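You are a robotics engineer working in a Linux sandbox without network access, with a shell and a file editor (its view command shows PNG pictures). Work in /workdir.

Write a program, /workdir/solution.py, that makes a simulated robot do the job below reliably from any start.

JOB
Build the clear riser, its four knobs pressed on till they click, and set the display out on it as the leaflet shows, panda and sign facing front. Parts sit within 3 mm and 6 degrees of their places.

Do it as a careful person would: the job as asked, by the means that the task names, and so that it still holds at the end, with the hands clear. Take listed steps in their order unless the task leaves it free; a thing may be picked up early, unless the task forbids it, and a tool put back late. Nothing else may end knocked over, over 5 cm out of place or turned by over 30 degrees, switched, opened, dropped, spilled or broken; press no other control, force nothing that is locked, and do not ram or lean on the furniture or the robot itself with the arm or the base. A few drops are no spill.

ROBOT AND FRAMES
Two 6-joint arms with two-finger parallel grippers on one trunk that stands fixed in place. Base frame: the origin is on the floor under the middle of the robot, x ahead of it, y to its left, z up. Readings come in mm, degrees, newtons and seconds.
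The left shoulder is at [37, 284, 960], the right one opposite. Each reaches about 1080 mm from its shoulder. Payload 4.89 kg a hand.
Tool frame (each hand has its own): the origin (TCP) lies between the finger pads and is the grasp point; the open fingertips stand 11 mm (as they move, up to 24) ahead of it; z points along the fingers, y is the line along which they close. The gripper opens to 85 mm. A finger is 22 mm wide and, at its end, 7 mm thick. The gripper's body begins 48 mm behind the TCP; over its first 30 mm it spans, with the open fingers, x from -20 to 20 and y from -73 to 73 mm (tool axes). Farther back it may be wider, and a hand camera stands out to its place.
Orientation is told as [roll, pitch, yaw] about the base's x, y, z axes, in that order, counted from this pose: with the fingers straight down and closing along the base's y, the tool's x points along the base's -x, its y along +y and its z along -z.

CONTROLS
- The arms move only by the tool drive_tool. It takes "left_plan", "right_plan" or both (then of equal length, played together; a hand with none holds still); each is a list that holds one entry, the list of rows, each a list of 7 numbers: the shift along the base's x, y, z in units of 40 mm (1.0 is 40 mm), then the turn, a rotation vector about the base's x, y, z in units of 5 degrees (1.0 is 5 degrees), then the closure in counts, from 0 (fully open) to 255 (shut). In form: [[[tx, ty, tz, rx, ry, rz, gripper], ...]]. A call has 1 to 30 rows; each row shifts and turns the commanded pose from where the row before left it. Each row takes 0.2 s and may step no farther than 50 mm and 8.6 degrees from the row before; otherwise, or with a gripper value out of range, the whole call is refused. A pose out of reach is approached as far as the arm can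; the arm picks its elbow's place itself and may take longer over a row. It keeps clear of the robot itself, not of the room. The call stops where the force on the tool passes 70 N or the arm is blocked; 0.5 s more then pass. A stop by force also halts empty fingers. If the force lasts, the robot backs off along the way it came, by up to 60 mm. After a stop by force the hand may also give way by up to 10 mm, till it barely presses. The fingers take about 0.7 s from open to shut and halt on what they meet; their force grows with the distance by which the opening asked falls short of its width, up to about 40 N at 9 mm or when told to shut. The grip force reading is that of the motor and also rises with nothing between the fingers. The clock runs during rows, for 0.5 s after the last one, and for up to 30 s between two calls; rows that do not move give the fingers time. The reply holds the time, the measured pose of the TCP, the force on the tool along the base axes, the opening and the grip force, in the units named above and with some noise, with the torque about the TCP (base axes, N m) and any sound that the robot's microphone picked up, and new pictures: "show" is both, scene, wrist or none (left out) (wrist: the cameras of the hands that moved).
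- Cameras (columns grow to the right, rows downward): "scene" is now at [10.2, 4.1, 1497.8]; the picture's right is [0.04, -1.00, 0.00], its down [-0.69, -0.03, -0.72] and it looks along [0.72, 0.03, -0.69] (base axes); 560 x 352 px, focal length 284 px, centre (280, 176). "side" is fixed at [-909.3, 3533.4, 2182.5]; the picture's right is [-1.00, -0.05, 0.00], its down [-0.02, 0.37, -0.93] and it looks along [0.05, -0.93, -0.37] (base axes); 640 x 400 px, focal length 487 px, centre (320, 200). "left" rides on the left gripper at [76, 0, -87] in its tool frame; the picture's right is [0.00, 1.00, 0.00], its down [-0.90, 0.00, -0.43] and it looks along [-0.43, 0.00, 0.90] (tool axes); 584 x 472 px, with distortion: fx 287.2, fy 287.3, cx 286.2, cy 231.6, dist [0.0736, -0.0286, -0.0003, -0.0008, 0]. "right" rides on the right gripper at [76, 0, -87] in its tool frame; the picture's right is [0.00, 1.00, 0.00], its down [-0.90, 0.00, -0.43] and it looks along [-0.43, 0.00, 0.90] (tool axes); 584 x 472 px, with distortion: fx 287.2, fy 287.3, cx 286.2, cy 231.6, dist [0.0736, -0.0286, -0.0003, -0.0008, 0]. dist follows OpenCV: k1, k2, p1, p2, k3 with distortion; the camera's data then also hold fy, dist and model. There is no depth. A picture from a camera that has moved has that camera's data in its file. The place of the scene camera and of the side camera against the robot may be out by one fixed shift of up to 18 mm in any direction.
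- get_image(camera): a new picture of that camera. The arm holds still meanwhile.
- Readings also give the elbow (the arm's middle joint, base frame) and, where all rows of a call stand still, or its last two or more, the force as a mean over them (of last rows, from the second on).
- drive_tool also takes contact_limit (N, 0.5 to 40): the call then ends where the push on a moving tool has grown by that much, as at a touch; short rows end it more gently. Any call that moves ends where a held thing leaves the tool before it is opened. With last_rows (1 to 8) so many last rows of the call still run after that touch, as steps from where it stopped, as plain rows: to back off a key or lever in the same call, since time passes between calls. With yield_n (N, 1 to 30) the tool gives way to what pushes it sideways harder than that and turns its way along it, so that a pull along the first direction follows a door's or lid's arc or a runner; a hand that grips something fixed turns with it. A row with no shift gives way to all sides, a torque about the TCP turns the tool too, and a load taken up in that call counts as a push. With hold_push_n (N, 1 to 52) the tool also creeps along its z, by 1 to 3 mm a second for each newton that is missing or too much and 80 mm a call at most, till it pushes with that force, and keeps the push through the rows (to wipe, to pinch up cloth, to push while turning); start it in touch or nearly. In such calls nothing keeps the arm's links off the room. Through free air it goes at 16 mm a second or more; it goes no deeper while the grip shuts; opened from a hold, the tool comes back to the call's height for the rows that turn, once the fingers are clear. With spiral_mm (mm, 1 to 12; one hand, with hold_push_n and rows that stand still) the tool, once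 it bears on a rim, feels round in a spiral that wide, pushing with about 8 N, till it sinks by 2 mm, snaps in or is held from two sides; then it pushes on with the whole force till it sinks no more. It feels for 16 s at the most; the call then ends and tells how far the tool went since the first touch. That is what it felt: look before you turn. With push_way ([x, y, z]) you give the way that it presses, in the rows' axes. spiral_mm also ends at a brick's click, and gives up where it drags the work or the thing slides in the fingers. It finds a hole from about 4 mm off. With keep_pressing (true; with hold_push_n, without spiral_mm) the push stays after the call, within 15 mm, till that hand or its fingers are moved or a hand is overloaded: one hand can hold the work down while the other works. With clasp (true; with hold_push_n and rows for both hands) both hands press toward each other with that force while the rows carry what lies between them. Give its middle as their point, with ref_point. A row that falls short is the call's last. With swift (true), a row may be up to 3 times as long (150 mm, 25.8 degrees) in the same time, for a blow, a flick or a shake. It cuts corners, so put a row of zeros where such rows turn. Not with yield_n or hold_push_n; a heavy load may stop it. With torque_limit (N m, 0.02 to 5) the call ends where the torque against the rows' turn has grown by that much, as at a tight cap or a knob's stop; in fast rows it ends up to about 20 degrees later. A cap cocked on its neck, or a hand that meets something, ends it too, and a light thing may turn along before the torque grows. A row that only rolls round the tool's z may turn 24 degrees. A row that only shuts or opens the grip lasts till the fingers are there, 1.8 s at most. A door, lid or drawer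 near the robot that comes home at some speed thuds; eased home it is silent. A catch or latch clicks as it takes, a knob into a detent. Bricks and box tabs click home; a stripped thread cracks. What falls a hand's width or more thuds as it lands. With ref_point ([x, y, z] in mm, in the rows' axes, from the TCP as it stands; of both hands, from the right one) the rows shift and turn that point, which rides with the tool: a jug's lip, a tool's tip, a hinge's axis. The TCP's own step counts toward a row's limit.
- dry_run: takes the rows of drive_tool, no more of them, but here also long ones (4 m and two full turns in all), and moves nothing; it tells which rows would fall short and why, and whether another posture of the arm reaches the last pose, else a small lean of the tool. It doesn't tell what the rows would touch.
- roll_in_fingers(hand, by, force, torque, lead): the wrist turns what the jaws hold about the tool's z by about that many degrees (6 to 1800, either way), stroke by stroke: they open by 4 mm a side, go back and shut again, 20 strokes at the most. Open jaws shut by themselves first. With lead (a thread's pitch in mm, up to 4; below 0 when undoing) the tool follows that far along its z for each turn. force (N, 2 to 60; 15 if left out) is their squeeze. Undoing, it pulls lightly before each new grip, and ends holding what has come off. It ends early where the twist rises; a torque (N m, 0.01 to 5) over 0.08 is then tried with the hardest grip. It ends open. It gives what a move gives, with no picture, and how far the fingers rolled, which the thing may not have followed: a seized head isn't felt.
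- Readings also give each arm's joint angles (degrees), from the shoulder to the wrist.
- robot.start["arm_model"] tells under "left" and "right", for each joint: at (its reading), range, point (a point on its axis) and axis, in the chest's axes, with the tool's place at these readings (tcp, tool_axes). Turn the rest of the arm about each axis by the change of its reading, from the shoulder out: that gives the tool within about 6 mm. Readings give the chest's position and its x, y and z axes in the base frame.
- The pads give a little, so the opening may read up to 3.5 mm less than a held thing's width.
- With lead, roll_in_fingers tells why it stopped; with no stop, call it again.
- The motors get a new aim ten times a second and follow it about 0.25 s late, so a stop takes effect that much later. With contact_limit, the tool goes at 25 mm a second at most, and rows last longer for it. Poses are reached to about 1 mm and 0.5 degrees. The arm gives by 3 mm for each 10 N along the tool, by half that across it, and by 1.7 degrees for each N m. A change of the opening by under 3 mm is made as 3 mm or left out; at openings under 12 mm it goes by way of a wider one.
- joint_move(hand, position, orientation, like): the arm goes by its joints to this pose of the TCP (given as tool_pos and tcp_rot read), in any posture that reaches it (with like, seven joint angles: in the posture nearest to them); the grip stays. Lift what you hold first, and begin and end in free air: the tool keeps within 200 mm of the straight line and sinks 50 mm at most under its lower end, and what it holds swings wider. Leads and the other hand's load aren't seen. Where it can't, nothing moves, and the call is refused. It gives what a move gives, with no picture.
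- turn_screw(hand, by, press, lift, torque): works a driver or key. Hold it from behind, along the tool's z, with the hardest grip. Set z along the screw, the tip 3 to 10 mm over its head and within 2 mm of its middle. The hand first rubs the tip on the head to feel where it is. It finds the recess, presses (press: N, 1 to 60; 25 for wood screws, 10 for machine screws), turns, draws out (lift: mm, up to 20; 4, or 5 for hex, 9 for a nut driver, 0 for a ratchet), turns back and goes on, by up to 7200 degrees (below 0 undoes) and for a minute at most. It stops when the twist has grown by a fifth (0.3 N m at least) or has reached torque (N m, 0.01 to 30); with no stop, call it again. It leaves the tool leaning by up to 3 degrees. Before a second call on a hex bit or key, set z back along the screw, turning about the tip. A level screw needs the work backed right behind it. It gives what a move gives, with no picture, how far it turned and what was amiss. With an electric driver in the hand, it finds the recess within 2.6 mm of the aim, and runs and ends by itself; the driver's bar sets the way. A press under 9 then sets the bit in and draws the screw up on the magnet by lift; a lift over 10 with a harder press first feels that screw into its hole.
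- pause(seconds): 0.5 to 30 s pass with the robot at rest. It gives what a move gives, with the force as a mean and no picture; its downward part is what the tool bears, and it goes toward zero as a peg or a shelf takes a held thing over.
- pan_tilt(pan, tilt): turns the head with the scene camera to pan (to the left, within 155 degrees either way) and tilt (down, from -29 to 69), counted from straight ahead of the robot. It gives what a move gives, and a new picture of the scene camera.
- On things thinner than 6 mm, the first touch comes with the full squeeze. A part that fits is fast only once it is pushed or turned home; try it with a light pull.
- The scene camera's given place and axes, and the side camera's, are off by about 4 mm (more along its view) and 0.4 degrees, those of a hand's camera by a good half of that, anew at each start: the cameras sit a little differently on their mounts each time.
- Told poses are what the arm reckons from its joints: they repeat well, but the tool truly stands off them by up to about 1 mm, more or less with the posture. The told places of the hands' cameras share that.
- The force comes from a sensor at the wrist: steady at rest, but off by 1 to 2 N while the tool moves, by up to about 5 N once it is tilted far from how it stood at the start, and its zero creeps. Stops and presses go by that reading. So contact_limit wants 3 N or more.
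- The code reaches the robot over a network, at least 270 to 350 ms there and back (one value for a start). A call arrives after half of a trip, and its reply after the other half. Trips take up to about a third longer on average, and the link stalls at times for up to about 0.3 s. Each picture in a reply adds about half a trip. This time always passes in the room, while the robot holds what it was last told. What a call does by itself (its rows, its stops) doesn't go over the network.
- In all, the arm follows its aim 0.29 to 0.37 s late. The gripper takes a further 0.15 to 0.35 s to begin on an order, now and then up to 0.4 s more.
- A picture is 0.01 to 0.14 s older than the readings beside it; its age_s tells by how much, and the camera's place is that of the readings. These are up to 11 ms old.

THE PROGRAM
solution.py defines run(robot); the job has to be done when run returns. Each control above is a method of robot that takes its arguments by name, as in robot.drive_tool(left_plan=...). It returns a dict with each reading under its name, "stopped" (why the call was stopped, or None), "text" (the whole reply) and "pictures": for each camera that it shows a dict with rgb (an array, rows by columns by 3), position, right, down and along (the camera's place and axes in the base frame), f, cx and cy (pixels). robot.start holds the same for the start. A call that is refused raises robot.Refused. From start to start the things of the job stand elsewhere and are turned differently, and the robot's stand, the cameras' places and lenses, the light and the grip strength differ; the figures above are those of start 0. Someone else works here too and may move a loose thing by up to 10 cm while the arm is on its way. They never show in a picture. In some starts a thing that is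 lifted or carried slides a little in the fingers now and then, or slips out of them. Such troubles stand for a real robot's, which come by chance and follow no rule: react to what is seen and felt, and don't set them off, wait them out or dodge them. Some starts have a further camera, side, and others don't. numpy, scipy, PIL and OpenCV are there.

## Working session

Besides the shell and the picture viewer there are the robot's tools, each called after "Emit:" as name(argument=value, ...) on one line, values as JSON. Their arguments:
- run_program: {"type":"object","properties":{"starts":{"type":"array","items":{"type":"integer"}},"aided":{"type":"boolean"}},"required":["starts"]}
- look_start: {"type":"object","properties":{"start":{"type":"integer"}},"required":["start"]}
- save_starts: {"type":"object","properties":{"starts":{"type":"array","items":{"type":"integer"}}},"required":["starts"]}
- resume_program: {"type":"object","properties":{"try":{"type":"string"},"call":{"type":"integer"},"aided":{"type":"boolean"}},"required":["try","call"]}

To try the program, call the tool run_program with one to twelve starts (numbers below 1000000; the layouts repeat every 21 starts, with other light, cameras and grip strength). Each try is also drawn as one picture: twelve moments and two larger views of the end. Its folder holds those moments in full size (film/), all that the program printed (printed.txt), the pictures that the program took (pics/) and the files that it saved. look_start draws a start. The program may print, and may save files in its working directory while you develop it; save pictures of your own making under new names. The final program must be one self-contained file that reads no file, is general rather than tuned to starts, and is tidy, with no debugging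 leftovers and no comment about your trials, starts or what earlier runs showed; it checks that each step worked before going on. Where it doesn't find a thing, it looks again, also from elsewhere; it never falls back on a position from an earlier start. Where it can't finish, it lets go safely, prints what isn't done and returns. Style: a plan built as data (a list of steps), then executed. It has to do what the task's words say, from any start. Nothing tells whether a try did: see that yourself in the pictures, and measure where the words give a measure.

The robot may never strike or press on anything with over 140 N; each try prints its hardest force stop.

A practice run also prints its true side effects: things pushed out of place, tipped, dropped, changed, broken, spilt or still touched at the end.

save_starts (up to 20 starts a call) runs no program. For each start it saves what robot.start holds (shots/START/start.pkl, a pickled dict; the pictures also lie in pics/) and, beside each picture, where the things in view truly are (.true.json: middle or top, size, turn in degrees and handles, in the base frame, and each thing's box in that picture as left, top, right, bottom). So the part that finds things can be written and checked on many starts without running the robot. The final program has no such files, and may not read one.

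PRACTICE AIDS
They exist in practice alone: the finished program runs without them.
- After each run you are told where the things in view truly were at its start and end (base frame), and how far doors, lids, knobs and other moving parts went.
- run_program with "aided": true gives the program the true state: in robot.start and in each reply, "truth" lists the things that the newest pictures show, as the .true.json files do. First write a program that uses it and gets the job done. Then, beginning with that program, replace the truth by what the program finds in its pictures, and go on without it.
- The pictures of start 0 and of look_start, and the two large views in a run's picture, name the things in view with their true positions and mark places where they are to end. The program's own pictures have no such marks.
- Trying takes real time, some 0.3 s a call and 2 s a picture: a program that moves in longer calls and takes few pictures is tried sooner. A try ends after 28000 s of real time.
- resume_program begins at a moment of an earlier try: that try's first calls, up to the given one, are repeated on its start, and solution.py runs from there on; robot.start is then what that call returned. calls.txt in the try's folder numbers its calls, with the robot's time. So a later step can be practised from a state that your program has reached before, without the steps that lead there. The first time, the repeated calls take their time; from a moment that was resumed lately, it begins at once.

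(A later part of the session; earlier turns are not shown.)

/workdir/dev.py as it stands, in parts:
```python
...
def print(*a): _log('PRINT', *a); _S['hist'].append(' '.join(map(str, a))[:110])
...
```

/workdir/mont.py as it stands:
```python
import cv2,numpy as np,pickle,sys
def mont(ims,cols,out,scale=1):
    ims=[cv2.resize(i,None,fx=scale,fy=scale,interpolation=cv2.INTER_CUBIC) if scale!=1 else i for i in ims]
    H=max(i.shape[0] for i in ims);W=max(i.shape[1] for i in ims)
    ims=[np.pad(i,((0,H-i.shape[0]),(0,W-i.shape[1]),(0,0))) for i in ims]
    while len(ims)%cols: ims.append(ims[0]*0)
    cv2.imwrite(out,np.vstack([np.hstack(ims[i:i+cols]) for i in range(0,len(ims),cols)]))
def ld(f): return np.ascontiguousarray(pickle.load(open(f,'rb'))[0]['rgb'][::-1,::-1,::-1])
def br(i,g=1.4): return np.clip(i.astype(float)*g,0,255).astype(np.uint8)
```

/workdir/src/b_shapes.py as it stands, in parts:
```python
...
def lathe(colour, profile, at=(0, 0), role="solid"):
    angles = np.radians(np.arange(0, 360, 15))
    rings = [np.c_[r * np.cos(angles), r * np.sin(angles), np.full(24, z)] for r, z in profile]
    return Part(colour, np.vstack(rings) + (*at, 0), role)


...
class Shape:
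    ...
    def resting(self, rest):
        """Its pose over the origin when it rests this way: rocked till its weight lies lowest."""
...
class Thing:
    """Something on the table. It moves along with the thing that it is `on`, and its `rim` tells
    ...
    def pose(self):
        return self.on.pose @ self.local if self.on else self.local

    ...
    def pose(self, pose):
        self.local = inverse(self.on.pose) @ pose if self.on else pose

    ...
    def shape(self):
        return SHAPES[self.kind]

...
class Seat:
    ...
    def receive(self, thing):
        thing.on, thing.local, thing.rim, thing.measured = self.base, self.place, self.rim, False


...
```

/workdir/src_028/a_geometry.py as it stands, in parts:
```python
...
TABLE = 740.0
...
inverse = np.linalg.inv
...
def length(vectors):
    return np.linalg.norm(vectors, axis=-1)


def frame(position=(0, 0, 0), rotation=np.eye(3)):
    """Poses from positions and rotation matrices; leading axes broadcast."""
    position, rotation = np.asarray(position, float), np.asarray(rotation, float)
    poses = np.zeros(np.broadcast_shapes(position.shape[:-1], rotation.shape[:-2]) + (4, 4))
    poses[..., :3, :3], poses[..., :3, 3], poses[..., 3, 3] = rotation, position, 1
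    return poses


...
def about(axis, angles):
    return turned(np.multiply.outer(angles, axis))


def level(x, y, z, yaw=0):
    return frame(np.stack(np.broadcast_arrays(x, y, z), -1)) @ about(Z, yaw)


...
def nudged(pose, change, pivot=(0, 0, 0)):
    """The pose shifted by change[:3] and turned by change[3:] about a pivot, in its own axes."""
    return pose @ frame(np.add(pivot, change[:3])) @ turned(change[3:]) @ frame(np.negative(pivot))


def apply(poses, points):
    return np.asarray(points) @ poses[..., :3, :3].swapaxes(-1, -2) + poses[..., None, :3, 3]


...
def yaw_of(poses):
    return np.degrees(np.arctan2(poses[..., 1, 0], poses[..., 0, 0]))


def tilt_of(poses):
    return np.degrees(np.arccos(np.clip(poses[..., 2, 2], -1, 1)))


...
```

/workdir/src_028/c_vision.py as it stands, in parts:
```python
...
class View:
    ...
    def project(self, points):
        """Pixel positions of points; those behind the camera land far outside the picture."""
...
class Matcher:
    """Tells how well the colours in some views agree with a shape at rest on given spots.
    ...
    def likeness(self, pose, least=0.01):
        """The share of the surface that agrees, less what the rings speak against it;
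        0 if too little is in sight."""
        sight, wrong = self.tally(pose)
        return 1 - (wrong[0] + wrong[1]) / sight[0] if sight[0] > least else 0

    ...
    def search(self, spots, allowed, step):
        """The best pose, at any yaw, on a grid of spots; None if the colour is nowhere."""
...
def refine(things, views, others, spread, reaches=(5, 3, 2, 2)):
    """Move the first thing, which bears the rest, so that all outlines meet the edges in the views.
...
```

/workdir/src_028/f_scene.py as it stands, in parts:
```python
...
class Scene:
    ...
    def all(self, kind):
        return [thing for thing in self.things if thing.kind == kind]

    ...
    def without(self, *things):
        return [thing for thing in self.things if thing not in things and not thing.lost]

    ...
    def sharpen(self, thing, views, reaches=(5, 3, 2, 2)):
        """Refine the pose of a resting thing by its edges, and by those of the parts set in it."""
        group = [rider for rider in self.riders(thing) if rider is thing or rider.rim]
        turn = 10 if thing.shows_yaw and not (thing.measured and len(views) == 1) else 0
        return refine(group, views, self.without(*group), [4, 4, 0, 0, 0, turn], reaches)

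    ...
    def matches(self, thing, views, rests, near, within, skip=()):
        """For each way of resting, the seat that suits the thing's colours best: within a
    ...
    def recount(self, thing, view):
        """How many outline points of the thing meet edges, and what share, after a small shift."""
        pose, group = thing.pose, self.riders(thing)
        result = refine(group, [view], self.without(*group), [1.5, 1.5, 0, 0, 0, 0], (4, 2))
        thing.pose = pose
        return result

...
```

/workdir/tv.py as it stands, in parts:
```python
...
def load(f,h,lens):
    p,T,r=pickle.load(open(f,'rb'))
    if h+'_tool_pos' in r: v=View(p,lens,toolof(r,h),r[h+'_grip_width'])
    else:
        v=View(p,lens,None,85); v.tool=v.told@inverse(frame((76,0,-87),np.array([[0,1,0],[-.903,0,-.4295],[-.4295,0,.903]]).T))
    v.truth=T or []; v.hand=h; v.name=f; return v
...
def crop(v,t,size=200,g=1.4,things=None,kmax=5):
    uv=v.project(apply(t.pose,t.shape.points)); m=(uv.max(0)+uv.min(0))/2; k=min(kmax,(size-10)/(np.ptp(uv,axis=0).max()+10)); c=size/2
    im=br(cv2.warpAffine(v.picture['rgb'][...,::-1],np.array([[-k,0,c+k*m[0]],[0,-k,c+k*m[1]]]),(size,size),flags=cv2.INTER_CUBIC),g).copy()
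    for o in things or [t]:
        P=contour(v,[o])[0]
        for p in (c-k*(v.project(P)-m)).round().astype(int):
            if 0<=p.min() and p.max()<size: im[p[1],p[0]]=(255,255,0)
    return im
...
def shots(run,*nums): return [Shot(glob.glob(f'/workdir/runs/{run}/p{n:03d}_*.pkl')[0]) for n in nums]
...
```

```bash
cd /workdir && sed -n '/truffle slipped out/,$p' runs/032_start96/log.txt | grep -v "refine\|#.* g 0 \|look p.*examine\|confirm plinth" | cut -c1-190 | head -90
```

```text
1312.6 PRINT lay truffle 3 in the dish: the truffle slipped out of the fingers; trying again
1316.1   look p127_lookouts_r 
1320.3   look p128_lookouts_r 
1324.4   look p129_lookouts_r 
1324.4   discover truffle True on its head like 0.80 [ 968.  -273.8  758.1] -130.8 err [ 0.2  1.8 -0.3] yaw -0.0 tilt 150.0/96 0.6s
1347.5   identify truffle True upright [ 972.6 -274.9  740. ] 0.0 err [ 1.6 -2.9 -0.3] yaw -0.0 tilt 0.0/96 3.0s
1347.5   plan truffle upright [ 972.6 -274.9  740. ] -> [868.9 -89.9 854. ] R c4.8 w21 o36 | lean 5 roll 1 spare 23 | lean 5 roll 13 spare 58 0.3s
1356.9   #498 r 22 d [36.9  1.9  1.7] g 146  -> [971.2, -274.8, 806.6] F [0.3, 0.4, 0.4] w 36.7 0.0 
1356.9   look p134_take_r 
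1356.9   confirm truffle True n 42 share 0.57 like 0.83 [ 975.  -272.5  740. ] 0.0 err [ 4.  -0.5 -0.3] yaw -0.0 tilt 0.0/96
1359.1   #500 r 2 d [3.3 2.3 0. ] g 146  -> [974.4, -272.8, 807.1] F [-0.7, 0.3, -0.6] w 36.7 0.1 
1362.0   #501 r 9 d [  0.1   0.3 -39. ] g 146 {'contact_limit': 6} -> [974.9, -273.1, 768.1] F [-0.2, -0.2, 0.3] w 36.7 0.0 
1364.8   #502 r 4 d [0. 0. 0.] g 198  -> [975.0, -273.1, 768.2] F [0.0, 0.1, 0.7] w 24.5 20.2 
1367.1   #503 r 4 d [0. 0. 0.] g 146  -> [975.0, -273.1, 768.3] F [-0.1, 0.2, 0.5] w 36.7 0.1 
1369.1   #504 r 4 d [ 0.   0.  39.4] g 146  -> [975.0, -273.1, 807.0] F [0.1, 0.4, -0.6] w 36.7 0.1 
1369.1 PRINT lay truffle 3 in the dish: the fingers did not close on the truffle as they should; trying again
1371.5   #505 r 7 d [ -3.6  -0.1 103. ] g 146  -> [971.0, -272.8, 910.2] F [0.4, 1.1, -0.3] w 36.7 0.1 
1375.6   look p135_lookouts_r 
1379.7   look p136_lookouts_r 
1383.7   look p137_lookouts_r 
1383.7   discover truffle True on its head like 0.79 [ 969.7 -275.7  758.1] -104.7 err [-0.1  1.  -0.3] yaw -0.0 tilt 150.0/96 0.4s
1406.4   identify truffle True upright [ 972.7 -275.   740. ] 0.0 err [ 1.7 -3.  -0.3] yaw -0.0 tilt 0.0/96 2.9s
1406.4   plan truffle upright [ 972.7 -275.   740. ] -> [868.9 -89.9 854. ] R c4.8 w21 o36 | lean 5 roll 1 spare 23 | lean 5 roll 13 spare 58 0.3s
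1415.8   #520 r 22 d [37.1  2.4  1.7] g 146  -> [972.7, -275.5, 807.7] F [-0.7, 1.3, 0.4] w 36.0 0.1 
1415.8   look p142_take_r 
1415.8   confirm truffle True n 38 share 0.51 like 0.81 [ 974.9 -272.7  740. ] 0.0 err [ 3.9 -0.7 -0.3] yaw -0.0 tilt 0.0/96
1417.9   #522 r 2 d [1.7 2.8 0. ] g 146  -> [974.3, -272.5, 807.4] F [0.0, 0.2, -0.2] w 36.0 0.1 
1420.7   #523 r 9 d [  0.1  -0.2 -39.3] g 146 {'contact_limit': 6} -> [974.2, -272.4, 767.9] F [0.4, 0.0, 0.6] w 36.0 0.0 
1423.1   #524 r 4 d [0. 0. 0.] g 198  -> [974.2, -272.4, 768.1] F [0.4, 0.8, 0.6] w 24.5 19.7 
1425.3   #525 r 4 d [0. 0. 0.] g 146  -> [974.2, -272.4, 768.1] F [0.3, 0.3, 0.9] w 36.7 0.1 
1427.2   #526 r 4 d [ 0.   0.  39.4] g 146  -> [974.4, -272.3, 807.3] F [-0.3, 0.9, -0.9] w 36.7 0.1 
1427.2 PRINT lay truffle 3 in the dish: the fingers did not close on the truffle as they should; trying again
1429.8   #527 r 7 d [ -3.4  -0.  102.7] g 146  -> [971.4, -272.1, 910.5] F [-0.9, -0.1, -0.1] w 36.7 0.0 
1433.2   look p143_lookouts_r 
1437.2   look p144_lookouts_r 
1441.2   look p145_lookouts_r 
1441.2   discover truffle True on its head like 0.81 [ 969.9 -274.8  758.1] -102.6 err [-0.   0.9 -0.3] yaw -0.0 tilt 150.0/96 0.5s
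1464.2   identify truffle True upright [ 972.4 -273.6  740. ] 0.0 err [ 1.4 -2.6 -0.3] yaw -0.0 tilt 0.0/96 3.8s
1464.2   plan truffle upright [ 972.4 -273.6  740. ] -> [868.9 -89.9 854. ] R c6.9 w21 o36 | lean 10 roll 16 spare 40 | lean 10 roll 13 spare 78 0.3s
1474.8   #542 r 24 d [36.5  3.4  3.1] g 146  -> [971.3, -272.4, 808.0] F [-0.9, 0.4, -0.5] w 36.7 0.0 
1474.8   look p150_take_r 
1474.8   confirm truffle True n 48 share 0.62 like 0.73 [ 975.7 -272.2  740. ] 0.0 err [ 4.7 -1.2 -0.3] yaw -0.0 tilt 0.0/96
1477.0   #544 r 2 d [3.3 0.5 0. ] g 146  -> [973.7, -272.3, 808.0] F [-0.6, 0.5, -0.6] w 36.5 0.0 
1479.8   #545 r 9 d [  0.9   0.4 -39.2] g 146 {'contact_limit': 6} -> [975.3, -272.0, 769.0] F [-0.1, -0.3, 0.1] w 36.5 0.0 
1482.1   #546 r 4 d [0. 0. 0.] g 198  -> [975.3, -272.0, 769.2] F [-0.1, -0.4, 0.3] w 23.3 20.4 
1484.3   #547 r 4 d [0. 0. 0.] g 146  -> [975.3, -272.0, 769.2] F [-0.1, -0.1, 0.3] w 36.5 0.0 
1486.4   #548 r 4 d [ 0.   0.  39.3] g 146  -> [975.1, -271.9, 808.5] F [0.0, -0.2, 0.0] w 36.5 0.0 
1486.4 PRINT lay truffle 3 in the dish: the fingers did not close on the truffle as they should; trying again
1488.9   #549 r 7 d [  0.    0.  101.5] g 146  -> [975.3, -271.7, 909.6] F [-0.5, -0.1, 0.6] w 36.5 0.1 
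1492.6   look p151_lookouts_r 
1496.7   look p152_lookouts_r 
1500.9   look p153_lookouts_r 
1500.9   discover truffle True on its head like 0.77 [ 967.5 -270.2  758.1] -176.6 err [ 1.3  0.1 -0.3] yaw -0.0 tilt 150.0/96 0.4s
1524.1   identify truffle True upright [ 973.  -273.4  740. ] 0.0 err [ 2.  -3.4 -0.3] yaw 0.0 tilt 0.0/96 3.8s
1524.1   plan truffle upright [ 973.  -273.4  740. ] -> [868.9 -89.9 854. ] R c8.2 w21 o36 | lean 10 roll 1 spare 43 | lean 10 roll 13 spare 78 0.3s
1534.3   #564 r 22 d [36.4  2.8  3.1] g 146  -> [971.6, -272.8, 808.2] F [-1.4, 0.8, 0.4] w 36.0 0.0 
1534.3   look p158_take_r 
1534.3   confirm truffle True n 44 share 0.58 like 0.77 [ 975.7 -271.   740. ] 0.0 err [ 4.7 -1.  -0.3] yaw 0.0 tilt 0.0/96
1536.5   #566 r 2 d [3.  1.8 0. ] g 146  -> [974.4, -271.1, 808.1] F [-1.0, 0.7, 0.0] w 36.0 0.1 
1539.5   #567 r 9 d [  0.2   0.1 -39.3] g 146 {'contact_limit': 6} -> [974.4, -270.8, 769.1] F [-0.4, 0.0, 1.0] w 36.0 0.0 
1541.9   #568 r 4 d [0. 0. 0.] g 198  -> [974.4, -270.8, 769.2] F [-0.5, 0.3, 0.7] w 24.5 19.8 
1544.2   #569 r 4 d [0. 0. 0.] g 146  -> [974.4, -270.8, 769.2] F [-0.8, 0.3, 0.8] w 36.7 0.0 
1546.2   #570 r 4 d [ 0.   0.  39.1] g 146  -> [974.8, -271.0, 808.8] F [0.0, 1.3, -0.7] w 36.7 0.1 
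1546.2 PRINT lay truffle 3 in the dish: the fingers did not close on the truffle as they should; trying again
1548.8   #571 r 7 d [  0.    0.  101.2] g 146  -> [974.6, -270.7, 909.5] F [-0.8, -0.2, 0.0] w 36.7 0.1 
1553.2   look p159_lookouts_r 
1557.5   look p160_lookouts_r 
1561.5   look p161_lookouts_r 
1561.5   discover truffle True on its head like 0.80 [ 970.2 -273.8  758.1] -109.2 err [ 0.8  0.8 -0.3] yaw 0.0 tilt 150.0/96 0.7s
1584.7   identify truffle True upright [ 973.1 -273.1  740. ] 0.0 err [ 2.1 -3.1 -0.3] yaw 0.0 tilt 0.0/96 4.0s
1584.7   plan truffle upright [ 973.1 -273.1  740. ] -> [868.9 -89.9 854. ] R c6.4 w21 o36 | lean 5 roll 1 spare 22 | lean 5 roll 13 spare 58 0.4s
1595.1   #586 r 22 d [38.   2.7  1.9] g 146  -> [972.5, -273.8, 807.1] F [-1.6, -0.4, 0.1] w 36.0 0.1 
1595.1   look p166_take_r 
1595.1   confirm truffle True n 38 share 0.51 like 0.64 [ 972.5 -272.6  740. ] 0.0 err [ 1.5 -2.6 -0.3] yaw 0.0 tilt 0.0/96
1597.3   #588 r 2 d [-0.6  1.2  0. ] g 146  -> [972.6, -273.1, 807.2] F [-0.7, -0.6, 0.0] w 36.0 0.1 
1600.1   #589 r 9 d [ -0.7   0.5 -39.1] g 146 {'contact_limit': 6} -> [971.5, -272.1, 768.2] F [0.0, -0.4, 0.3] w 36.0 0.1 
1602.5   #590 r 4 d [0. 0. 0.] g 198  -> [971.5, -272.1, 768.3] F [0.3, -0.5, 0.7] w 24.5 20.3 
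1604.8   #591 r 4 d [0. 0. 0.] g 146  -> [971.5, -272.1, 768.3] F [-0.4, -0.1, 0.5] w 36.7 0.2 
1606.7   #592 r 4 d [ 0.   0.  39.3] g 146  -> [970.8, -272.3, 807.3] F [-1.4, 0.1, -1.1] w 36.7 0.1 
1606.7 PRINT lay truffle 3 in the dish: the fingers did not close on the truffle as they should; trying again
1609.3   #593 r 7 d [  0.    0.  102.7] g 146  -> [970.6, -272.2, 910.5] F [-0.8, 0.0, 0.2] w 36.7 0.0 
1613.6   look p167_lookouts_r 
1617.6   look p168_lookouts_r 
1621.7   look p169_lookouts_r 
1621.7   discover truffle True on its head like 0.78 [ 967.8 -271.1  758.1] -172.6 err [ 0.6  0.5 -0.3] yaw -0.0 tilt 150.0/96 0.6s
1644.8   identify truffle True upright [ 973.1 -274.4  740. ] 0.0 err [ 1.1 -3.4 -0.3] yaw 0.0 tilt 0.0/96 3.7s
1644.8   plan truffle upright [ 973.1 -274.4  740. ] -> [868.9 -89.9 854. ] R c8.2 w21 o36 | lean 5 roll 1 spare 22 | lean 5 roll 13 spare 58 0.3s
1654.9   #608 r 22 d [37.3  2.3  1.4] g 146  -> [973.1, -274.8, 806.8] F [0.1, 0.2, 0.5] w 36.5 0.1 
1654.9   look p174_take_r 
1654.9   confirm truffle True n 40 share 0.53 like 0.83 [ 975.7 -271.6  740. ] 0.0 err [ 3.7 -0.6 -0.3] yaw 0.0 tilt 0.0/96
```

```bash
cd /workdir && grep -h "identify truffle\|identify knob" runs/0[12]?_start*/log.txt runs/03[12]_start*/log.txt | sed 's/.*identify //; s/\[.*yaw.*tilt/ /; s/ [0-9.]*s$//' | sort | uniq -c; cat > t50.py <<'E'
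from tv import *
S=shots('032_start96',130,131,132,133); sc=S[-1].scene
t=min(sc.all('truffle'),key=lambda t:length(t.centre-(970,-273,750))); V=[s.view for s in S]
tr=min([o for o in S[-1].truth if 'truffle' in o['name']],key=lambda o:length(o['centre']-t.centre)); print(tr)
ims=[crop(v,t,240,things=[Thing('knob',level(0,0,0))],kmax=7) for v in V]
for seat in sc.matches(t,V,t.shape.rests,t.centre,t.shape.radius+10):
    seat.receive(t); p0=t.pose; c0=t.centre; best=None
    for yaw in (range(0,360,30) if t.lies else [0]):
        t.pose=nudged(frame(),[0,0,0,0,0,yaw],c0)@p0; sc.sharpen(t,V,(8,5,3))
        cs=np.transpose([sc.recount(t,v) for v in V]); r=cs[0]@cs[1]
        if best is None or r>best[0]: best=(r,cs,t.pose)
    t.pose=best[2]; print(t.rest,'%.0f'%best[0],best[1].round(2).tolist(),t.centre,tilt_of(t.pose),yaw_of(t.pose))
    ims+=[crop(v,t,240,kmax=7) for v in V]
mont(ims,4,'v/a.png')
E
python t50.py
```

```text
      1 knob False lying 0 [ 826.3 -541.7  749.9] -41.7 no truth
      1 knob False lying 0 [1048.9   33.2  750. ] 102.9 no truth
      1 knob False lying 0 [1064.    65.8  750. ] 109.0 no truth
      1 knob False lying 0 [1088.3   65.5  750. ] 46.9 no truth
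      1 knob False lying 0 [1121.5   94.5  750. ] 78.0 no truth
      1 knob False lying 0 [773.2 382.9 750. ] -116.3 no truth
      1 knob False upright [ 678.9 -546.1  740. ] 0.0 no truth
      1 knob False upside down [ 689.1 -545.3  758. ] 180.0 no truth
      1 knob False upside down [ 713.8 -544.7  758. ] 180.0 no truth
      1 knob False upside down [ 745.5 -545.1  758. ] 180.0 no truth
      2 knob False upside down [588.7  61.9 758. ] 180.0 no truth
      1 knob False upside down [589.3 298.6 758. ] 180.0 no truth
      1 knob True lying 0   90.0/90
      1 knob True lying 0 [649.  179.4 750. ] 91.3 no truth
      1 knob True lying 0 [660.  156.6 750. ] -156.1 no truth
      1 knob True lying 0 [696.1 194.5 750. ] -63.3 no truth
      1 knob True lying 0 [696.2 194.7 750. ] -63.2 no truth
      1 knob True lying 0 [696.3 194.6 750. ] -64.0 no truth
      1 knob True lying 0 [699.3 419.2 750. ] -91.5 no truth
      1 knob True lying 0 [720.6 322.4 750. ] -0.7 no truth
      1 knob True lying 0 [748.5 254.1 750. ] 110.1 no truth
      1 knob True lying 0 [769.  349.1 750. ] -177.3 no truth
      1 knob True lying 0 [789.3 311.2 750. ] 91.4 no truth
      1 knob True lying 0 [791.5 328.7 750. ] -115.1 no truth
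      1 knob True lying 0 [821.  282.3 750. ] 89.6 no truth
      1 knob True lying 0 [832.6 210.9 750. ] 80.8 no truth
      1 knob True lying 0 [847.4 362.  750. ] -60.2 no truth
      1 knob True lying 0 [849.6 342.8 750. ] 89.9 no truth
      1 knob True lying 0 [852.6 311.1 750. ] 90.1 no truth
      1 knob True lying 0 [853.3 304.  750. ] -121.2 no truth
      1 knob True lying 0 [857.  311.2 750. ] 90.1 no truth
      1 knob True lying 0 [858.2 299.4 750. ] -58.9 no truth
      1 knob True lying 0 [879.  298.7 750. ] -21.6 no truth
      1 knob True lying 0 [889.8 310.9 750. ] 90.4 no truth
      1 knob True lying 0 [907.5 308.7 750. ] -75.4 no truth
      1 knob True lying 0 [981. 153. 750.] 160.1 no truth
      1 knob True on its side   90.0/0
      1 knob True on its side   90.0/180
     16 knob True on its side   90.0/90
      1 knob True on its side [717.9 511.4 750. ] 88.2 no truth
      1 knob True on its side [726.7 513.4 750. ] 138.0 no truth
      1 knob True on its side [736.8 518.8 750. ] -168.7 no truth
      1 knob True on its side [745.5 296.2 750. ] -9.2 no truth
      1 knob True on its side [807.1 333.2 750. ] 41.0 no truth
      1 knob True on its side [807.3 266.7 750. ] -57.5 no truth
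      1 knob True on its side [809. 252. 750.] 88.1 no truth
      1 knob True on its side [811.5 252.7 750. ] 90.0 no truth
      1 knob True on its side [863.5 285.2 750. ] -53.9 no truth
      1 knob True on its side [874.  283.9 750. ] -135.3 no truth
      1 knob True on its side [874.1 283.8 750. ] -136.9 no truth
      1 knob True on its side [883.7 297.  750. ] -37.5 no truth
      1 knob True on its side [886.2 340.2 750. ] -133.9 no truth
      1 knob True on its side [886.6 329.8 750. ] 138.8 no truth
      1 knob True on its side [894.4 547.1 750. ] -76.2 no truth
      1 knob True on its side [895.1 295.2 750. ] -134.2 no truth
      1 knob True on its side [898.5 532.5 750. ] 86.9 no truth
      1 knob True on its side [905.1 546.8 750. ] -136.4 no truth
      1 knob True on its side [923.8 518.2 750. ] -133.7 no truth
      9 knob True upright   0.0/0
      1 knob True upright   0.0/90
      1 knob True upright [649.8 190.2 740. ] 0.0 no truth
      1 knob True upright [649.9 150.7 740. ] 0.0 no truth
      1 knob True upright [669.8 299.9 740. ] 0.0 no truth
      1 knob True upright [720.8 520.2 740. ] 0.0 no truth
      1 knob True upright [728.9 531.2 740. ] 0.0 no truth
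      1 knob True upright [729.6 320.4 740. ] 0.0 no truth
      1 knob True upright [737.7 343.8 740. ] 0.0 no truth
      1 knob True upright [737.9 343.5 740. ] 0.0 no truth
      1 knob True upright [738.3 343.9 740. ] 0.0 no truth
      1 knob True upright [750.  310.2 740. ] 0.0 no truth
      1 knob True upright [758.8 349.6 740. ] 0.0 no truth
      1 knob True upright [772.4 282.2 740. ] 0.0 no truth
      1 knob True upright [790.8 321.  740. ] 0.0 no truth
      1 knob True upright [798.4 267.6 740. ] 0.0 no truth
      1 knob True upright [798.5 268.2 740. ] 0.0 no truth
      1 knob True upright [808.7 287.5 740. ] 0.0 no truth
      1 knob True upright [815.  270.6 740. ] 0.0 no truth
      1 knob True upright [815.8 273.1 740. ] 0.0 no truth
      1 knob True upright [816.3 270.7 740. ] 0.0 no truth
      1 knob True upright [816.6 272.9 740. ] 0.0 no truth
      1 knob True upright [816.8 269.8 740. ] 0.0 no truth
      1 knob True upright [817.4 272.5 740. ] 0.0 no truth
      1 knob True upright [817.4 296.5 740. ] 0.0 no truth
      1 knob True upright [819.9 291.  740. ] 0.0 no truth
      1 knob True upright [821.6 270.7 740. ] 0.0 no truth
      1 knob True upright [823.3 268.7 740. ] 0.0 no truth
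      1 knob True upright [823.4 271.3 740. ] 0.0 no truth
      1 knob True upright [823.5 269.7 740. ] 0.0 no truth
      1 knob True upright [823.8 271.8 740. ] 0.0 no truth
      1 knob True upright [824.9 420.7 740. ] 0.0 no truth
      1 knob True upright [831.1 251.1 740. ] 0.0 no truth
      1 knob True upright [833.6 302.2 740. ] 0.0 no truth
      1 knob True upright [847.4 349.  740. ] 0.0 no truth
      1 knob True upright [849.6 349.7 740. ] 0.0 no truth
      1 knob True upright [850.1 319.3 740. ] 0.0 no truth
      1 knob True upright [850.1 322.6 740. ] 0.0 no truth
      1 knob True upright [850.3 320.6 740. ] 0.0 no truth
      1 knob True upright [850.7 322.4 740. ] 0.0 no truth
      1 knob True upright [851.2 321.9 740. ] 0.0 no truth
      1 knob True upright [852.8 399.9 740. ] 0.0 no truth
      1 knob True upright [860.  358.9 740. ] 0.0 no truth
      1 knob True upright [861.8 241.2 760. ] 0.0 no truth
      1 knob True upright [861.9 241.2 760. ] 0.0 no truth
      1 knob True upright [862.  241.3 760. ] 0.0 no truth
      1 knob True upright [864.2 389.1 740. ] 0.0 no truth
      1 knob True upright [890.9 319.3 740. ] 0.0 no truth
      1 knob True upright [922.2 293.5 740. ] 0.0 no truth
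      1 knob True upright [986.3 191.5 740. ] 0.0 no truth
      1 knob True upside down   180.0/180
      1 knob True upside down [797.8 269.7 758. ] 180.0 no truth
      1 knob True upside down [804.3 255.6 758. ] 180.0 no truth
      1 knob True upside down [950.5 235.5 758. ] 180.0 no truth
      3 truffle False lying 0   93.0/0
      2 truffle True lying 0   90.0/90
      6 truffle True lying 0   90.0/96
      3 truffle True lying 0   93.0/149
      6 truffle True lying 0   93.0/20
      1 truffle True lying 0   93.0/90
      2 truffle True lying 0   93.0/96
      1 truffle True on its head   150.0/171
      1 truffle True on its head   150.0/172
      1 truffle True on its head   150.0/173
      4 truffle True on its side   90.0/90
      8 truffle True on its side   90.0/96
    111 truffle True upright   0.0/0
      1 truffle True upright   0.0/18
      8 truffle True upright   0.0/96
{'name': 'foil truffle', 'centre': [971.0, -272.0, 750.0], 'size': [22.0, 22.0, 20.0], 'yaw': 67.0, 'tilt': 96, 'foot_top_z': [734.0, 766.0]}
on its head 80 [[38.0, 49.0, 34.0, 45.0], [0.39, 0.69, 0.37, 0.41]] [ 970.6 -270.9  749.7] 150.00000000000003 -30.730892443693065
lying 0 81 [[42.0, 32.0, 34.0, 52.0], [0.42, 0.48, 0.45, 0.63]] [ 971.4 -275.1  750.8] 89.99999999999999 -104.17649622045458
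upright 98 [[43.0, 45.0, 38.0, 43.0], [0.52, 0.75, 0.51, 0.52]] [ 972.6 -274.9  749.7] 0.0 0.0
```

View /workdir/v/a.png

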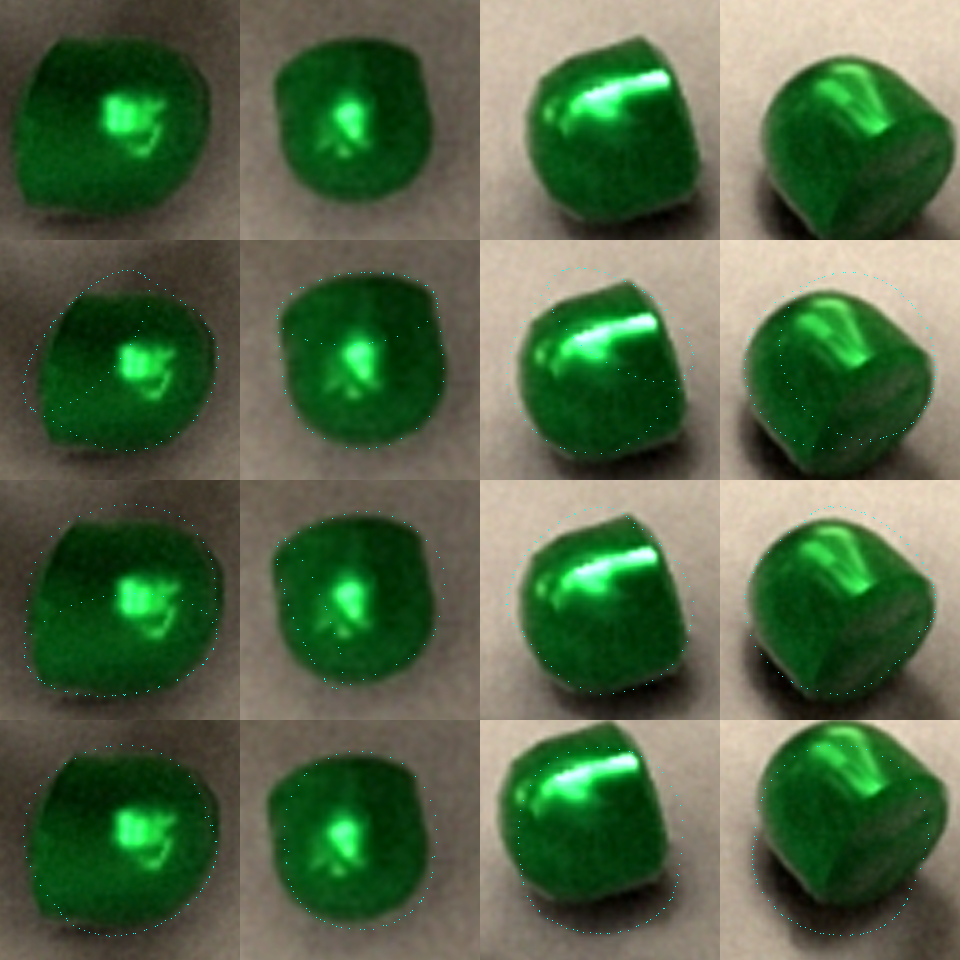

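```bash
cd /workdir && cat > t51.py <<'E'
"""test set for identify"""
from tv import *
import re
def cases(kind,runs='0[123]?'):
    out=[]
    for d in sorted(glob.glob(f'runs/{runs}_start*')):
        try: L=open(d+'/log.txt').read().split('\n')
        except Exception: continue
        pics=[]
        for l in L:
            m=re.search(r'look (p\d+_\w+)',l)
            if m: pics.append(m[1])
            m=re.search(r'identify %s (\w+) (.*?) \[(.*?)\] (\S+) (.*)'%kind,l)
            if m and all('examine' in p for p in pics[-4:]) and len(pics)>3:
                tl=re.search(r'tilt \S+/(\d+)',m[5]); out.append((d[5:],[int(p[1:4]) for p in pics[-4:]],m[1],m[2],np.array(m[3].split(),float),int(tl[1]) if tl else None))
    return out
if __name__=='__main__':
    C=cases('truffle'); print(len(C))
    for c in C:
        if c[5]!=0 or c[3]!='upright': print(c)
E
python t51.py
```

```text
158
('014_start0', [67, 68, 69, 70], 'True', 'on its side', array([ 886.7, -340.4,  750.7]), 90)
('014_start0', [72, 73, 74, 75], 'True', 'on its side', array([ 875.5, -383.2,  750.7]), 90)
('014_start0', [78, 79, 80, 81], 'True', 'on its side', array([ 888.3, -379. ,  750.7]), 90)
('014_start0', [115, 116, 117, 118], 'True', 'on its side', array([ 603.9, -319.3,  750.7]), 90)
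('014_start6', [41, 42, 43, 44], 'True', 'on its side', array([ 687.8, -288.9,  750.7]), 96)
('014_start6', [49, 50, 51, 52], 'True', 'on its side', array([ 693.4, -300.1,  750.7]), 96)
('014_start6', [57, 58, 59, 60], 'True', 'on its side', array([ 683.5, -250.4,  750.7]), 96)
('014_start6', [65, 66, 67, 68], 'True', 'on its side', array([ 683.7, -250.7,  750.7]), 96)
('014_start6', [130, 131, 132, 133], 'True', 'on its side', array([ 667.2, -568.2,  750.7]), 96)
('014_start6', [138, 139, 140, 141], 'True', 'on its side', array([ 666.1, -568.4,  750.7]), 96)
('014_start6', [146, 147, 148, 149], 'True', 'on its side', array([ 666.8, -568.9,  750.7]), 96)
('014_start6', [154, 155, 156, 157], 'True', 'on its side', array([ 666. , -568.3,  750.7]), 96)
('017_start14', [143, 144, 145, 146], 'True', 'lying 0', array([646.9, -45. , 751.1]), 149)
('017_start14', [153, 154, 155, 156], 'True', 'lying 0', array([646.9, -42.7, 751.1]), 149)
('017_start14', [166, 167, 168, 169], 'True', 'lying 0', array([658.6, -36.5, 751.1]), 149)
('017_start14', [176, 177, 178, 179], 'True', 'lying 0', array([643.5, -48.7, 751.1]), 96)
('017_start14', [183, 184, 185, 186], 'True', 'lying 0', array([650. , -41.4, 751.1]), 96)
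('017_start16', [112, 113, 114, 115], 'True', 'lying 0', array([ 639.6, -354.7,  751.1]), 90)
('017_start2', [103, 104, 105, 106], 'True', 'lying 0', array([ 835.7, -123.4,  865.1]), 20)
('017_start2', [111, 112, 113, 114], 'True', 'lying 0', array([ 836.9, -136.9,  865.1]), 20)
('017_start2', [119, 120, 121, 122], 'True', 'lying 0', array([ 836.2, -123.1,  865.1]), 20)
('017_start2', [127, 128, 129, 130], 'True', 'lying 0', array([ 836.2, -123.2,  865.1]), 20)
('017_start2', [136, 137, 138, 139], 'True', 'lying 0', array([ 837.1, -135.8,  865.1]), 20)
('017_start2', [144, 145, 146, 147], 'True', 'lying 0', array([ 838.4, -135.7,  865.1]), 20)
('017_start2', [153, 154, 155, 156], 'True', 'upright', array([ 834.8, -125.8,  854. ]), 18)
('017_start9', [104, 105, 106, 107], 'False', 'lying 0', array([1083.5, -175.4,  751.1]), 0)
('017_start9', [108, 109, 110, 111], 'False', 'lying 0', array([1128.5, -196.8,  751.1]), 0)
('017_start9', [112, 113, 114, 115], 'False', 'lying 0', array([1134. , -209.4,  751.1]), 0)
('023_start27', [371, 372, 373, 374], 'True', 'on its head', array([ 851.9, -403.8,  758.1]), 171)
('023_start27', [379, 380, 381, 382], 'True', 'on its head', array([ 852.9, -404.2,  758.1]), 173)
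('023_start27', [387, 388, 389, 390], 'True', 'on its head', array([ 852.2, -404.1,  758.1]), 172)
('023_start27', [394, 395, 396, 397], 'True', 'lying 0', array([ 860. , -391.8,  750.8]), 96)
('023_start8', [240, 241, 242, 243], 'True', 'lying 0', array([ 879.7, -375.9,  750.8]), 96)
('023_start8', [245, 246, 247, 248], 'True', 'lying 0', array([ 889.9, -362.2,  750.8]), 96)
('023_start8', [253, 254, 255, 256], 'True', 'lying 0', array([ 888.7, -361.7,  750.8]), 96)
('023_start8', [261, 262, 263, 264], 'True', 'lying 0', array([ 886.9, -360.4,  750.8]), 96)
('029_start85', [109, 110, 111, 112], 'True', 'lying 0', array([ 756.9, -283.5,  750.8]), 90)
('029_start91', [110, 111, 112, 113], 'True', 'lying 0', array([1042.8, -311. ,  750.8]), 90)
('032_start96', [130, 131, 132, 133], 'True', 'upright', array([ 972.6, -274.9,  740. ]), 96)
('032_start96', [138, 139, 140, 141], 'True', 'upright', array([ 972.7, -275. ,  740. ]), 96)
('032_start96', [146, 147, 148, 149], 'True', 'upright', array([ 972.4, -273.6,  740. ]), 96)
('032_start96', [154, 155, 156, 157], 'True', 'upright', array([ 973. , -273.4,  740. ]), 96)
('032_start96', [162, 163, 164, 165], 'True', 'upright', array([ 973.1, -273.1,  740. ]), 96)
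('032_start96', [170, 171, 172, 173], 'True', 'upright', array([ 973.1, -274.4,  740. ]), 96)
('032_start96', [178, 179, 180, 181], 'True', 'upright', array([ 973. , -273.5,  740. ]), 96)
('032_start98', [154, 155, 156, 157], 'True', 'upright', array([ 794. , -303.9,  740. ]), 96)
('032_start98', [162, 163, 164, 165], 'True', 'lying 0', array([ 800.4, -307.9,  750.8]), 96)
```

```bash
cd /workdir && cat > t52.py <<'E'
from tv import *
S=shots('032_start96',130,131,132,133); sc=S[-1].scene
t=min(sc.all('truffle'),key=lambda t:length(t.centre-(970,-273,750))); V=[s.view for s in S]
print([ (v.eye-t.centre).round() for v in V], S[0].error.round(2).tolist())
R=[]
for yaw in range(0,360,20):
    t.pose=level(971,-272,TABLE,yaw)@t.shape.resting('lying 0'); M=Matcher(t,V,sc.without(t),'lying 0')
    sc.sharpen(t,V,(3,2)); cs=np.transpose([sc.recount(t,v) for v in V]); sp=t.pose@inverse(M.rest)
    print(yaw,'%.0f'%(cs[0]@cs[1]),cs[1].round(2).tolist(),t.centre,'%.0f'%yaw_of(sp),'like %.2f'%M.likeness(sp)); R.append((cs[0]@cs[1],t.pose))
t.pose=level(971,-272,TABLE,30)@t.shape.resting('lying 0')
ims=[]
for yaw in (20,200):
  t.pose=level(971,-272,TABLE,yaw)@t.shape.resting('lying 0'); print(refine([t],V,sc.without(t),[3,3,3,10,10,20],(4,3,2,2)),t.centre,tilt_of(t.pose),t.pose[:3,2]*10)
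  ims+=[crop(v,t,240,kmax=7) for v in V]
mont(ims,4,'v/a.png')
E
python t52.py
```

```text
[array([-10.,  91., 117.]), array([-85.,  71., 175.]), array([-84., -72., 118.]), array([ 16., -94., 118.])] [-0.65, 0.64, -3.39, -0.08, 0.06, -0.08, -0.28]
0 48 [0.29, 0.43, 0.4, 0.41] [ 971.7 -272.5  750.8] 2 like 0.69
20 42 [0.35, 0.34, 0.34, 0.38] [ 971.3 -272.7  750.8] 16 like 0.68
40 25 [0.24, 0.26, 0.34, 0.22] [ 971.4 -272.4  750.8] 39 like 0.67
60 48 [0.4, 0.59, 0.31, 0.27] [ 971.5 -271.5  750.8] 57 like 0.63
80 44 [0.35, 0.41, 0.36, 0.35] [ 971.1 -271.2  750.8] 82 like 0.64
100 57 [0.35, 0.46, 0.41, 0.45] [ 971.3 -271.3  750.8] 98 like 0.67
120 63 [0.34, 0.42, 0.4, 0.54] [ 970.9 -271.5  750.8] 120 like 0.69
140 117 [0.32, 0.77, 0.63, 0.68] [ 970.5 -271.4  750.8] 143 like 0.72
160 67 [0.5, 0.55, 0.38, 0.46] [ 970.2 -272.4  750.8] 158 like 0.70
180 55 [0.41, 0.54, 0.39, 0.4] [ 970.6 -272.4  750.8] 177 like 0.75
200 58 [0.37, 0.51, 0.35, 0.53] [ 970.8 -272.4  750.8] -159 like 0.71
220 46 [0.39, 0.45, 0.34, 0.38] [ 971.  -272.5  750.8] -139 like 0.75
240 45 [0.38, 0.39, 0.29, 0.42] [ 971.  -272.3  750.8] -117 like 0.69
260 42 [0.38, 0.42, 0.26, 0.35] [ 971.1 -272.6  750.8] -101 like 0.65
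280 31 [0.29, 0.39, 0.32, 0.22] [ 971.4 -272.5  750.8] -82 like 0.67
300 49 [0.44, 0.45, 0.4, 0.23] [ 971.5 -272.1  750.8] -58 like 0.66
320 38 [0.3, 0.42, 0.38, 0.25] [ 971.4 -272.2  750.8] -40 like 0.64
340 34 [0.3, 0.44, 0.28, 0.24] [ 971.8 -272.8  750.8] -18 like 0.67
(np.int64(102), np.float64(0.3072289156626506)) [ 971.6 -272.5  750.8] 91.0559301093311 [ 9.8  2.2 -0.2]
(np.int64(120), np.float64(0.40268456375838924)) [ 970.6 -272.4  749.4] 86.8984102147349 [-9.3 -3.6  0.5]
```

```bash
cd /workdir && cat > t53.py <<'E'
"""fit the truffle's profile to green silhouettes"""
from t51 import *
C=[c for c in cases('truffle') if c[0][:3]>='023']
pick=[c for c in C if c[5] in (90,96)][::2]+[c for c in C if c[5]==0][::9][:6]+[c for c in C if c[5]>150][:2]
A=np.radians(np.arange(0,360,10)); D=np.c_[np.cos(A),np.sin(A)]
def support(v,p):
    u=v.project(p[None])[0]; r=16*v.picture['f']/length(v.eye-p); k=4
    M=np.array([[1/k,0,u[0]-r*1.3],[0,1/k,u[1]-r*1.3]]); n=int(2.6*r*k)
    im=cv2.warpAffine(v.picture['rgb'].astype(np.float32)/v.lens.grey.astype(np.float32),M,(n,n),flags=cv2.INTER_CUBIC|cv2.WARP_INVERSE_MAP)
    g=cv2.GaussianBlur(im[...,1]-(im[...,0]+im[...,2])/2,(0,0),2); th=0.5*np.median(g[g>0.08]); m=(g>th).astype(np.uint8)
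    _,lab,st,_=cv2.connectedComponentsWithStats(m); P=np.argwhere(lab==1+st[1:,4].argmax())[:,::-1]/k+u-r*1.3
    return (P@D.T).max(0)
data=[]
for c in pick:
    S=shots(c[0],*c[1]); tr=min([o for s in S for o in s.truth if 'truffle' in o['name']],key=lambda o:length(o['centre']-c[4])); p=np.array(tr['centre'])
    data.append((c,[s.view for s in S],p,[support(s.view,p) for s in S],tr['tilt']))
ZS=np.array([0,3,6,9,12,14.5,17,19,20]); 
def pts(r): return lathe('',list(zip(r,ZS))).points-(0,0,10)
def res(x,r,d):
    c,V,p,H,tilt=d; pose=frame(p+x[:3])@about(Z,x[3]*10)@about(Y,tilt+x[4]); P=apply(pose,pts(r)); out=[]
    for v,h in zip(V,H):
        e=(v.project(P)@D.T).max(0)-h; s=np.linalg.lstsq(D,e,rcond=None)[0]; out+=[e-0.8*D@s]
    return np.r_[np.concatenate(out),x[4]*.5,x[2]]
r=np.array([10.2,10.6,10.9,11,10.4,9.3,6.5,3.5,1]); X0=[]
for d in data:
    f=min((least_squares(res,[0,0,0,y,0],args=(r,d),loss='soft_l1',f_scale=.4,max_nfev=10) for y in (range(0,36,6) if d[4] else [0])),key=lambda f:f.cost); X0.append(f.x); print(d[0][:2],d[4],f.x,'%.1f'%f.cost)
for it in range(3):
    r=least_squares(lambda r:np.concatenate([res(x,r,d) for x,d in zip(X0,data)]),r,loss='soft_l1',f_scale=.4,max_nfev=8).x
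    F=[least_squares(res,x,args=(r,d),loss='soft_l1',f_scale=.4,max_nfev=10) for x,d in zip(X0,data)]; X0=[f.x for f in F]; print(r.round(2).tolist(),[round(f.cost) for f in F])
pickle.dump([(d[0],frame(d[2]+x[:3])@about(Z,x[3]*10)@about(Y,d[4]+x[4])) for x,d in zip(X0,data)],open('v/tr.pkl','wb'))
E
time python t53.py
```

```text
('023_start27', [394, 395, 396, 397]) 96 [ 0.1 -0.4 -1.2 27.9 -1. ] 15.1
('023_start8', [245, 246, 247, 248]) 96 [-0.2  0.6 -1.6 27.  -4.1] 18.0
('023_start8', [261, 262, 263, 264]) 96 [-0.6  0.9 -1.8 27.2 -4.3] 19.0
('029_start91', [110, 111, 112, 113]) 90 [ 0.1  0.6 -3.6 20.1  6.4] 74.0
('032_start96', [138, 139, 140, 141]) 96 [-0.5  0.9 -2.8 14.8  0. ] 25.0
('032_start96', [154, 155, 156, 157]) 96 [-0.2  0.6 -2.7 15.   0.1] 25.7
('032_start96', [170, 171, 172, 173]) 96 [-1.2  0.7 -2.7 15.1  0.2] 25.6
('032_start98', [154, 155, 156, 157]) 96 [-0.7  0.2 -3.2 12.9  1.9] 33.7
('023_start27', [215, 216, 217, 218]) 0 [ 0.2 -0.6 -2.2  0.   0.4] 28.9
('023_start27', [287, 288, 289, 290]) 0 [ 0.5 -0.6 -2.5  0.1  0.4] 27.6
('023_start27', [359, 360, 361, 362]) 0 [ 0.4 -0.8 -2.4 -0.3  0.4] 28.3
('025_start63', [133, 134, 135, 136]) 0 [-0.5 -0.1 -0.4  0.   4.4] 10.3
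('025_start63', [232, 233, 234, 235]) 0 [-0.4 -0.  -0.6 -0.2  5.7] 10.7
('025_start71', [120, 121, 122, 123]) 0 [-0.4  0.2 -0.5  0.2  0.8] 14.9
('023_start27', [371, 372, 373, 374]) 171 [ 0.2  0.9 -1.7  0.8 -2.5] 26.2
('023_start27', [379, 380, 381, 382]) 173 [-0.1  0.2 -2.5  5.8 -4.4] 41.5
[9.91, 10.83, 10.83, 10.68, 10.17, 9.09, 6.6, 2.48, -0.03] [10, 11, 11, 65, 16, 17, 16, 23, 25, 23, 25, 14, 14, 18, 16, 31]
[9.74, 10.81, 10.77, 10.64, 10.13, 9.07, 6.58, 2.42, -0.03] [10, 11, 10, 63, 14, 14, 14, 21, 24, 23, 25, 17, 17, 21, 14, 28]
[9.67, 10.8, 10.74, 10.62, 10.12, 9.08, 6.6, 2.39, 0.0] [10, 10, 10, 62, 13, 14, 13, 20, 24, 23, 25, 18, 18, 22, 14, 28]
real	0m5.171s
user	0m7.078s
sys	0m0.188s
```

```bash
cd /workdir && cat > t54.py <<'E'
from tv import *
ims=[]
for c,pose in [e for i,e in enumerate(pickle.load(open('v/tr.pkl','rb'))) if i in (3,4,7,8)]:
    S=shots(c[0],*c[1]); V=[s.view for s in S]; t=Thing('truffle',pose@frame((0,0,-10))); a=t.centre
    print(c[0],S[0].error.round(2).tolist(),a,refine([t],V,[],[3,3,3,5,5,10],(3,2,2)),t.centre-a,tilt_of(t.pose))
    ims+=[crop(v,t,240,kmax=7) for v in V]
mont(ims,4,'v/a.png')
E
python t54.py
```

```text
029_start91 [0.39, 0.73, 2.03, -0.08, -0.11, -0.0, -0.1] [1035.  -314.2  749.1] (np.int64(219), np.float64(0.7793594306049823)) [-0.4  0.1  0.4] 92.00940234816026
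032_start96 [-0.65, 0.64, -3.39, -0.08, 0.06, -0.08, -0.28] [ 970.7 -271.4  748.7] (np.int64(183), np.float64(0.61)) [-0.1 -0.2  0.1] 101.00677906067271
032_start98 [-1.42, -4.34, -1.4, -0.06, 0.39, -0.15, -0.12] [ 793.3 -300.1  748.2] (np.int64(224), np.float64(0.6808510638297872)) [-0.5  0.2  0.8] 93.87475216372277
023_start27 [1.47, -2.0, 2.51, -0.22, -0.21, 0.27, 0.46] [ 732.9 -269.   748.9] (np.int64(229), np.float64(0.7979094076655052)) [0.1 0.2 1. ] 2.332552406741428
```

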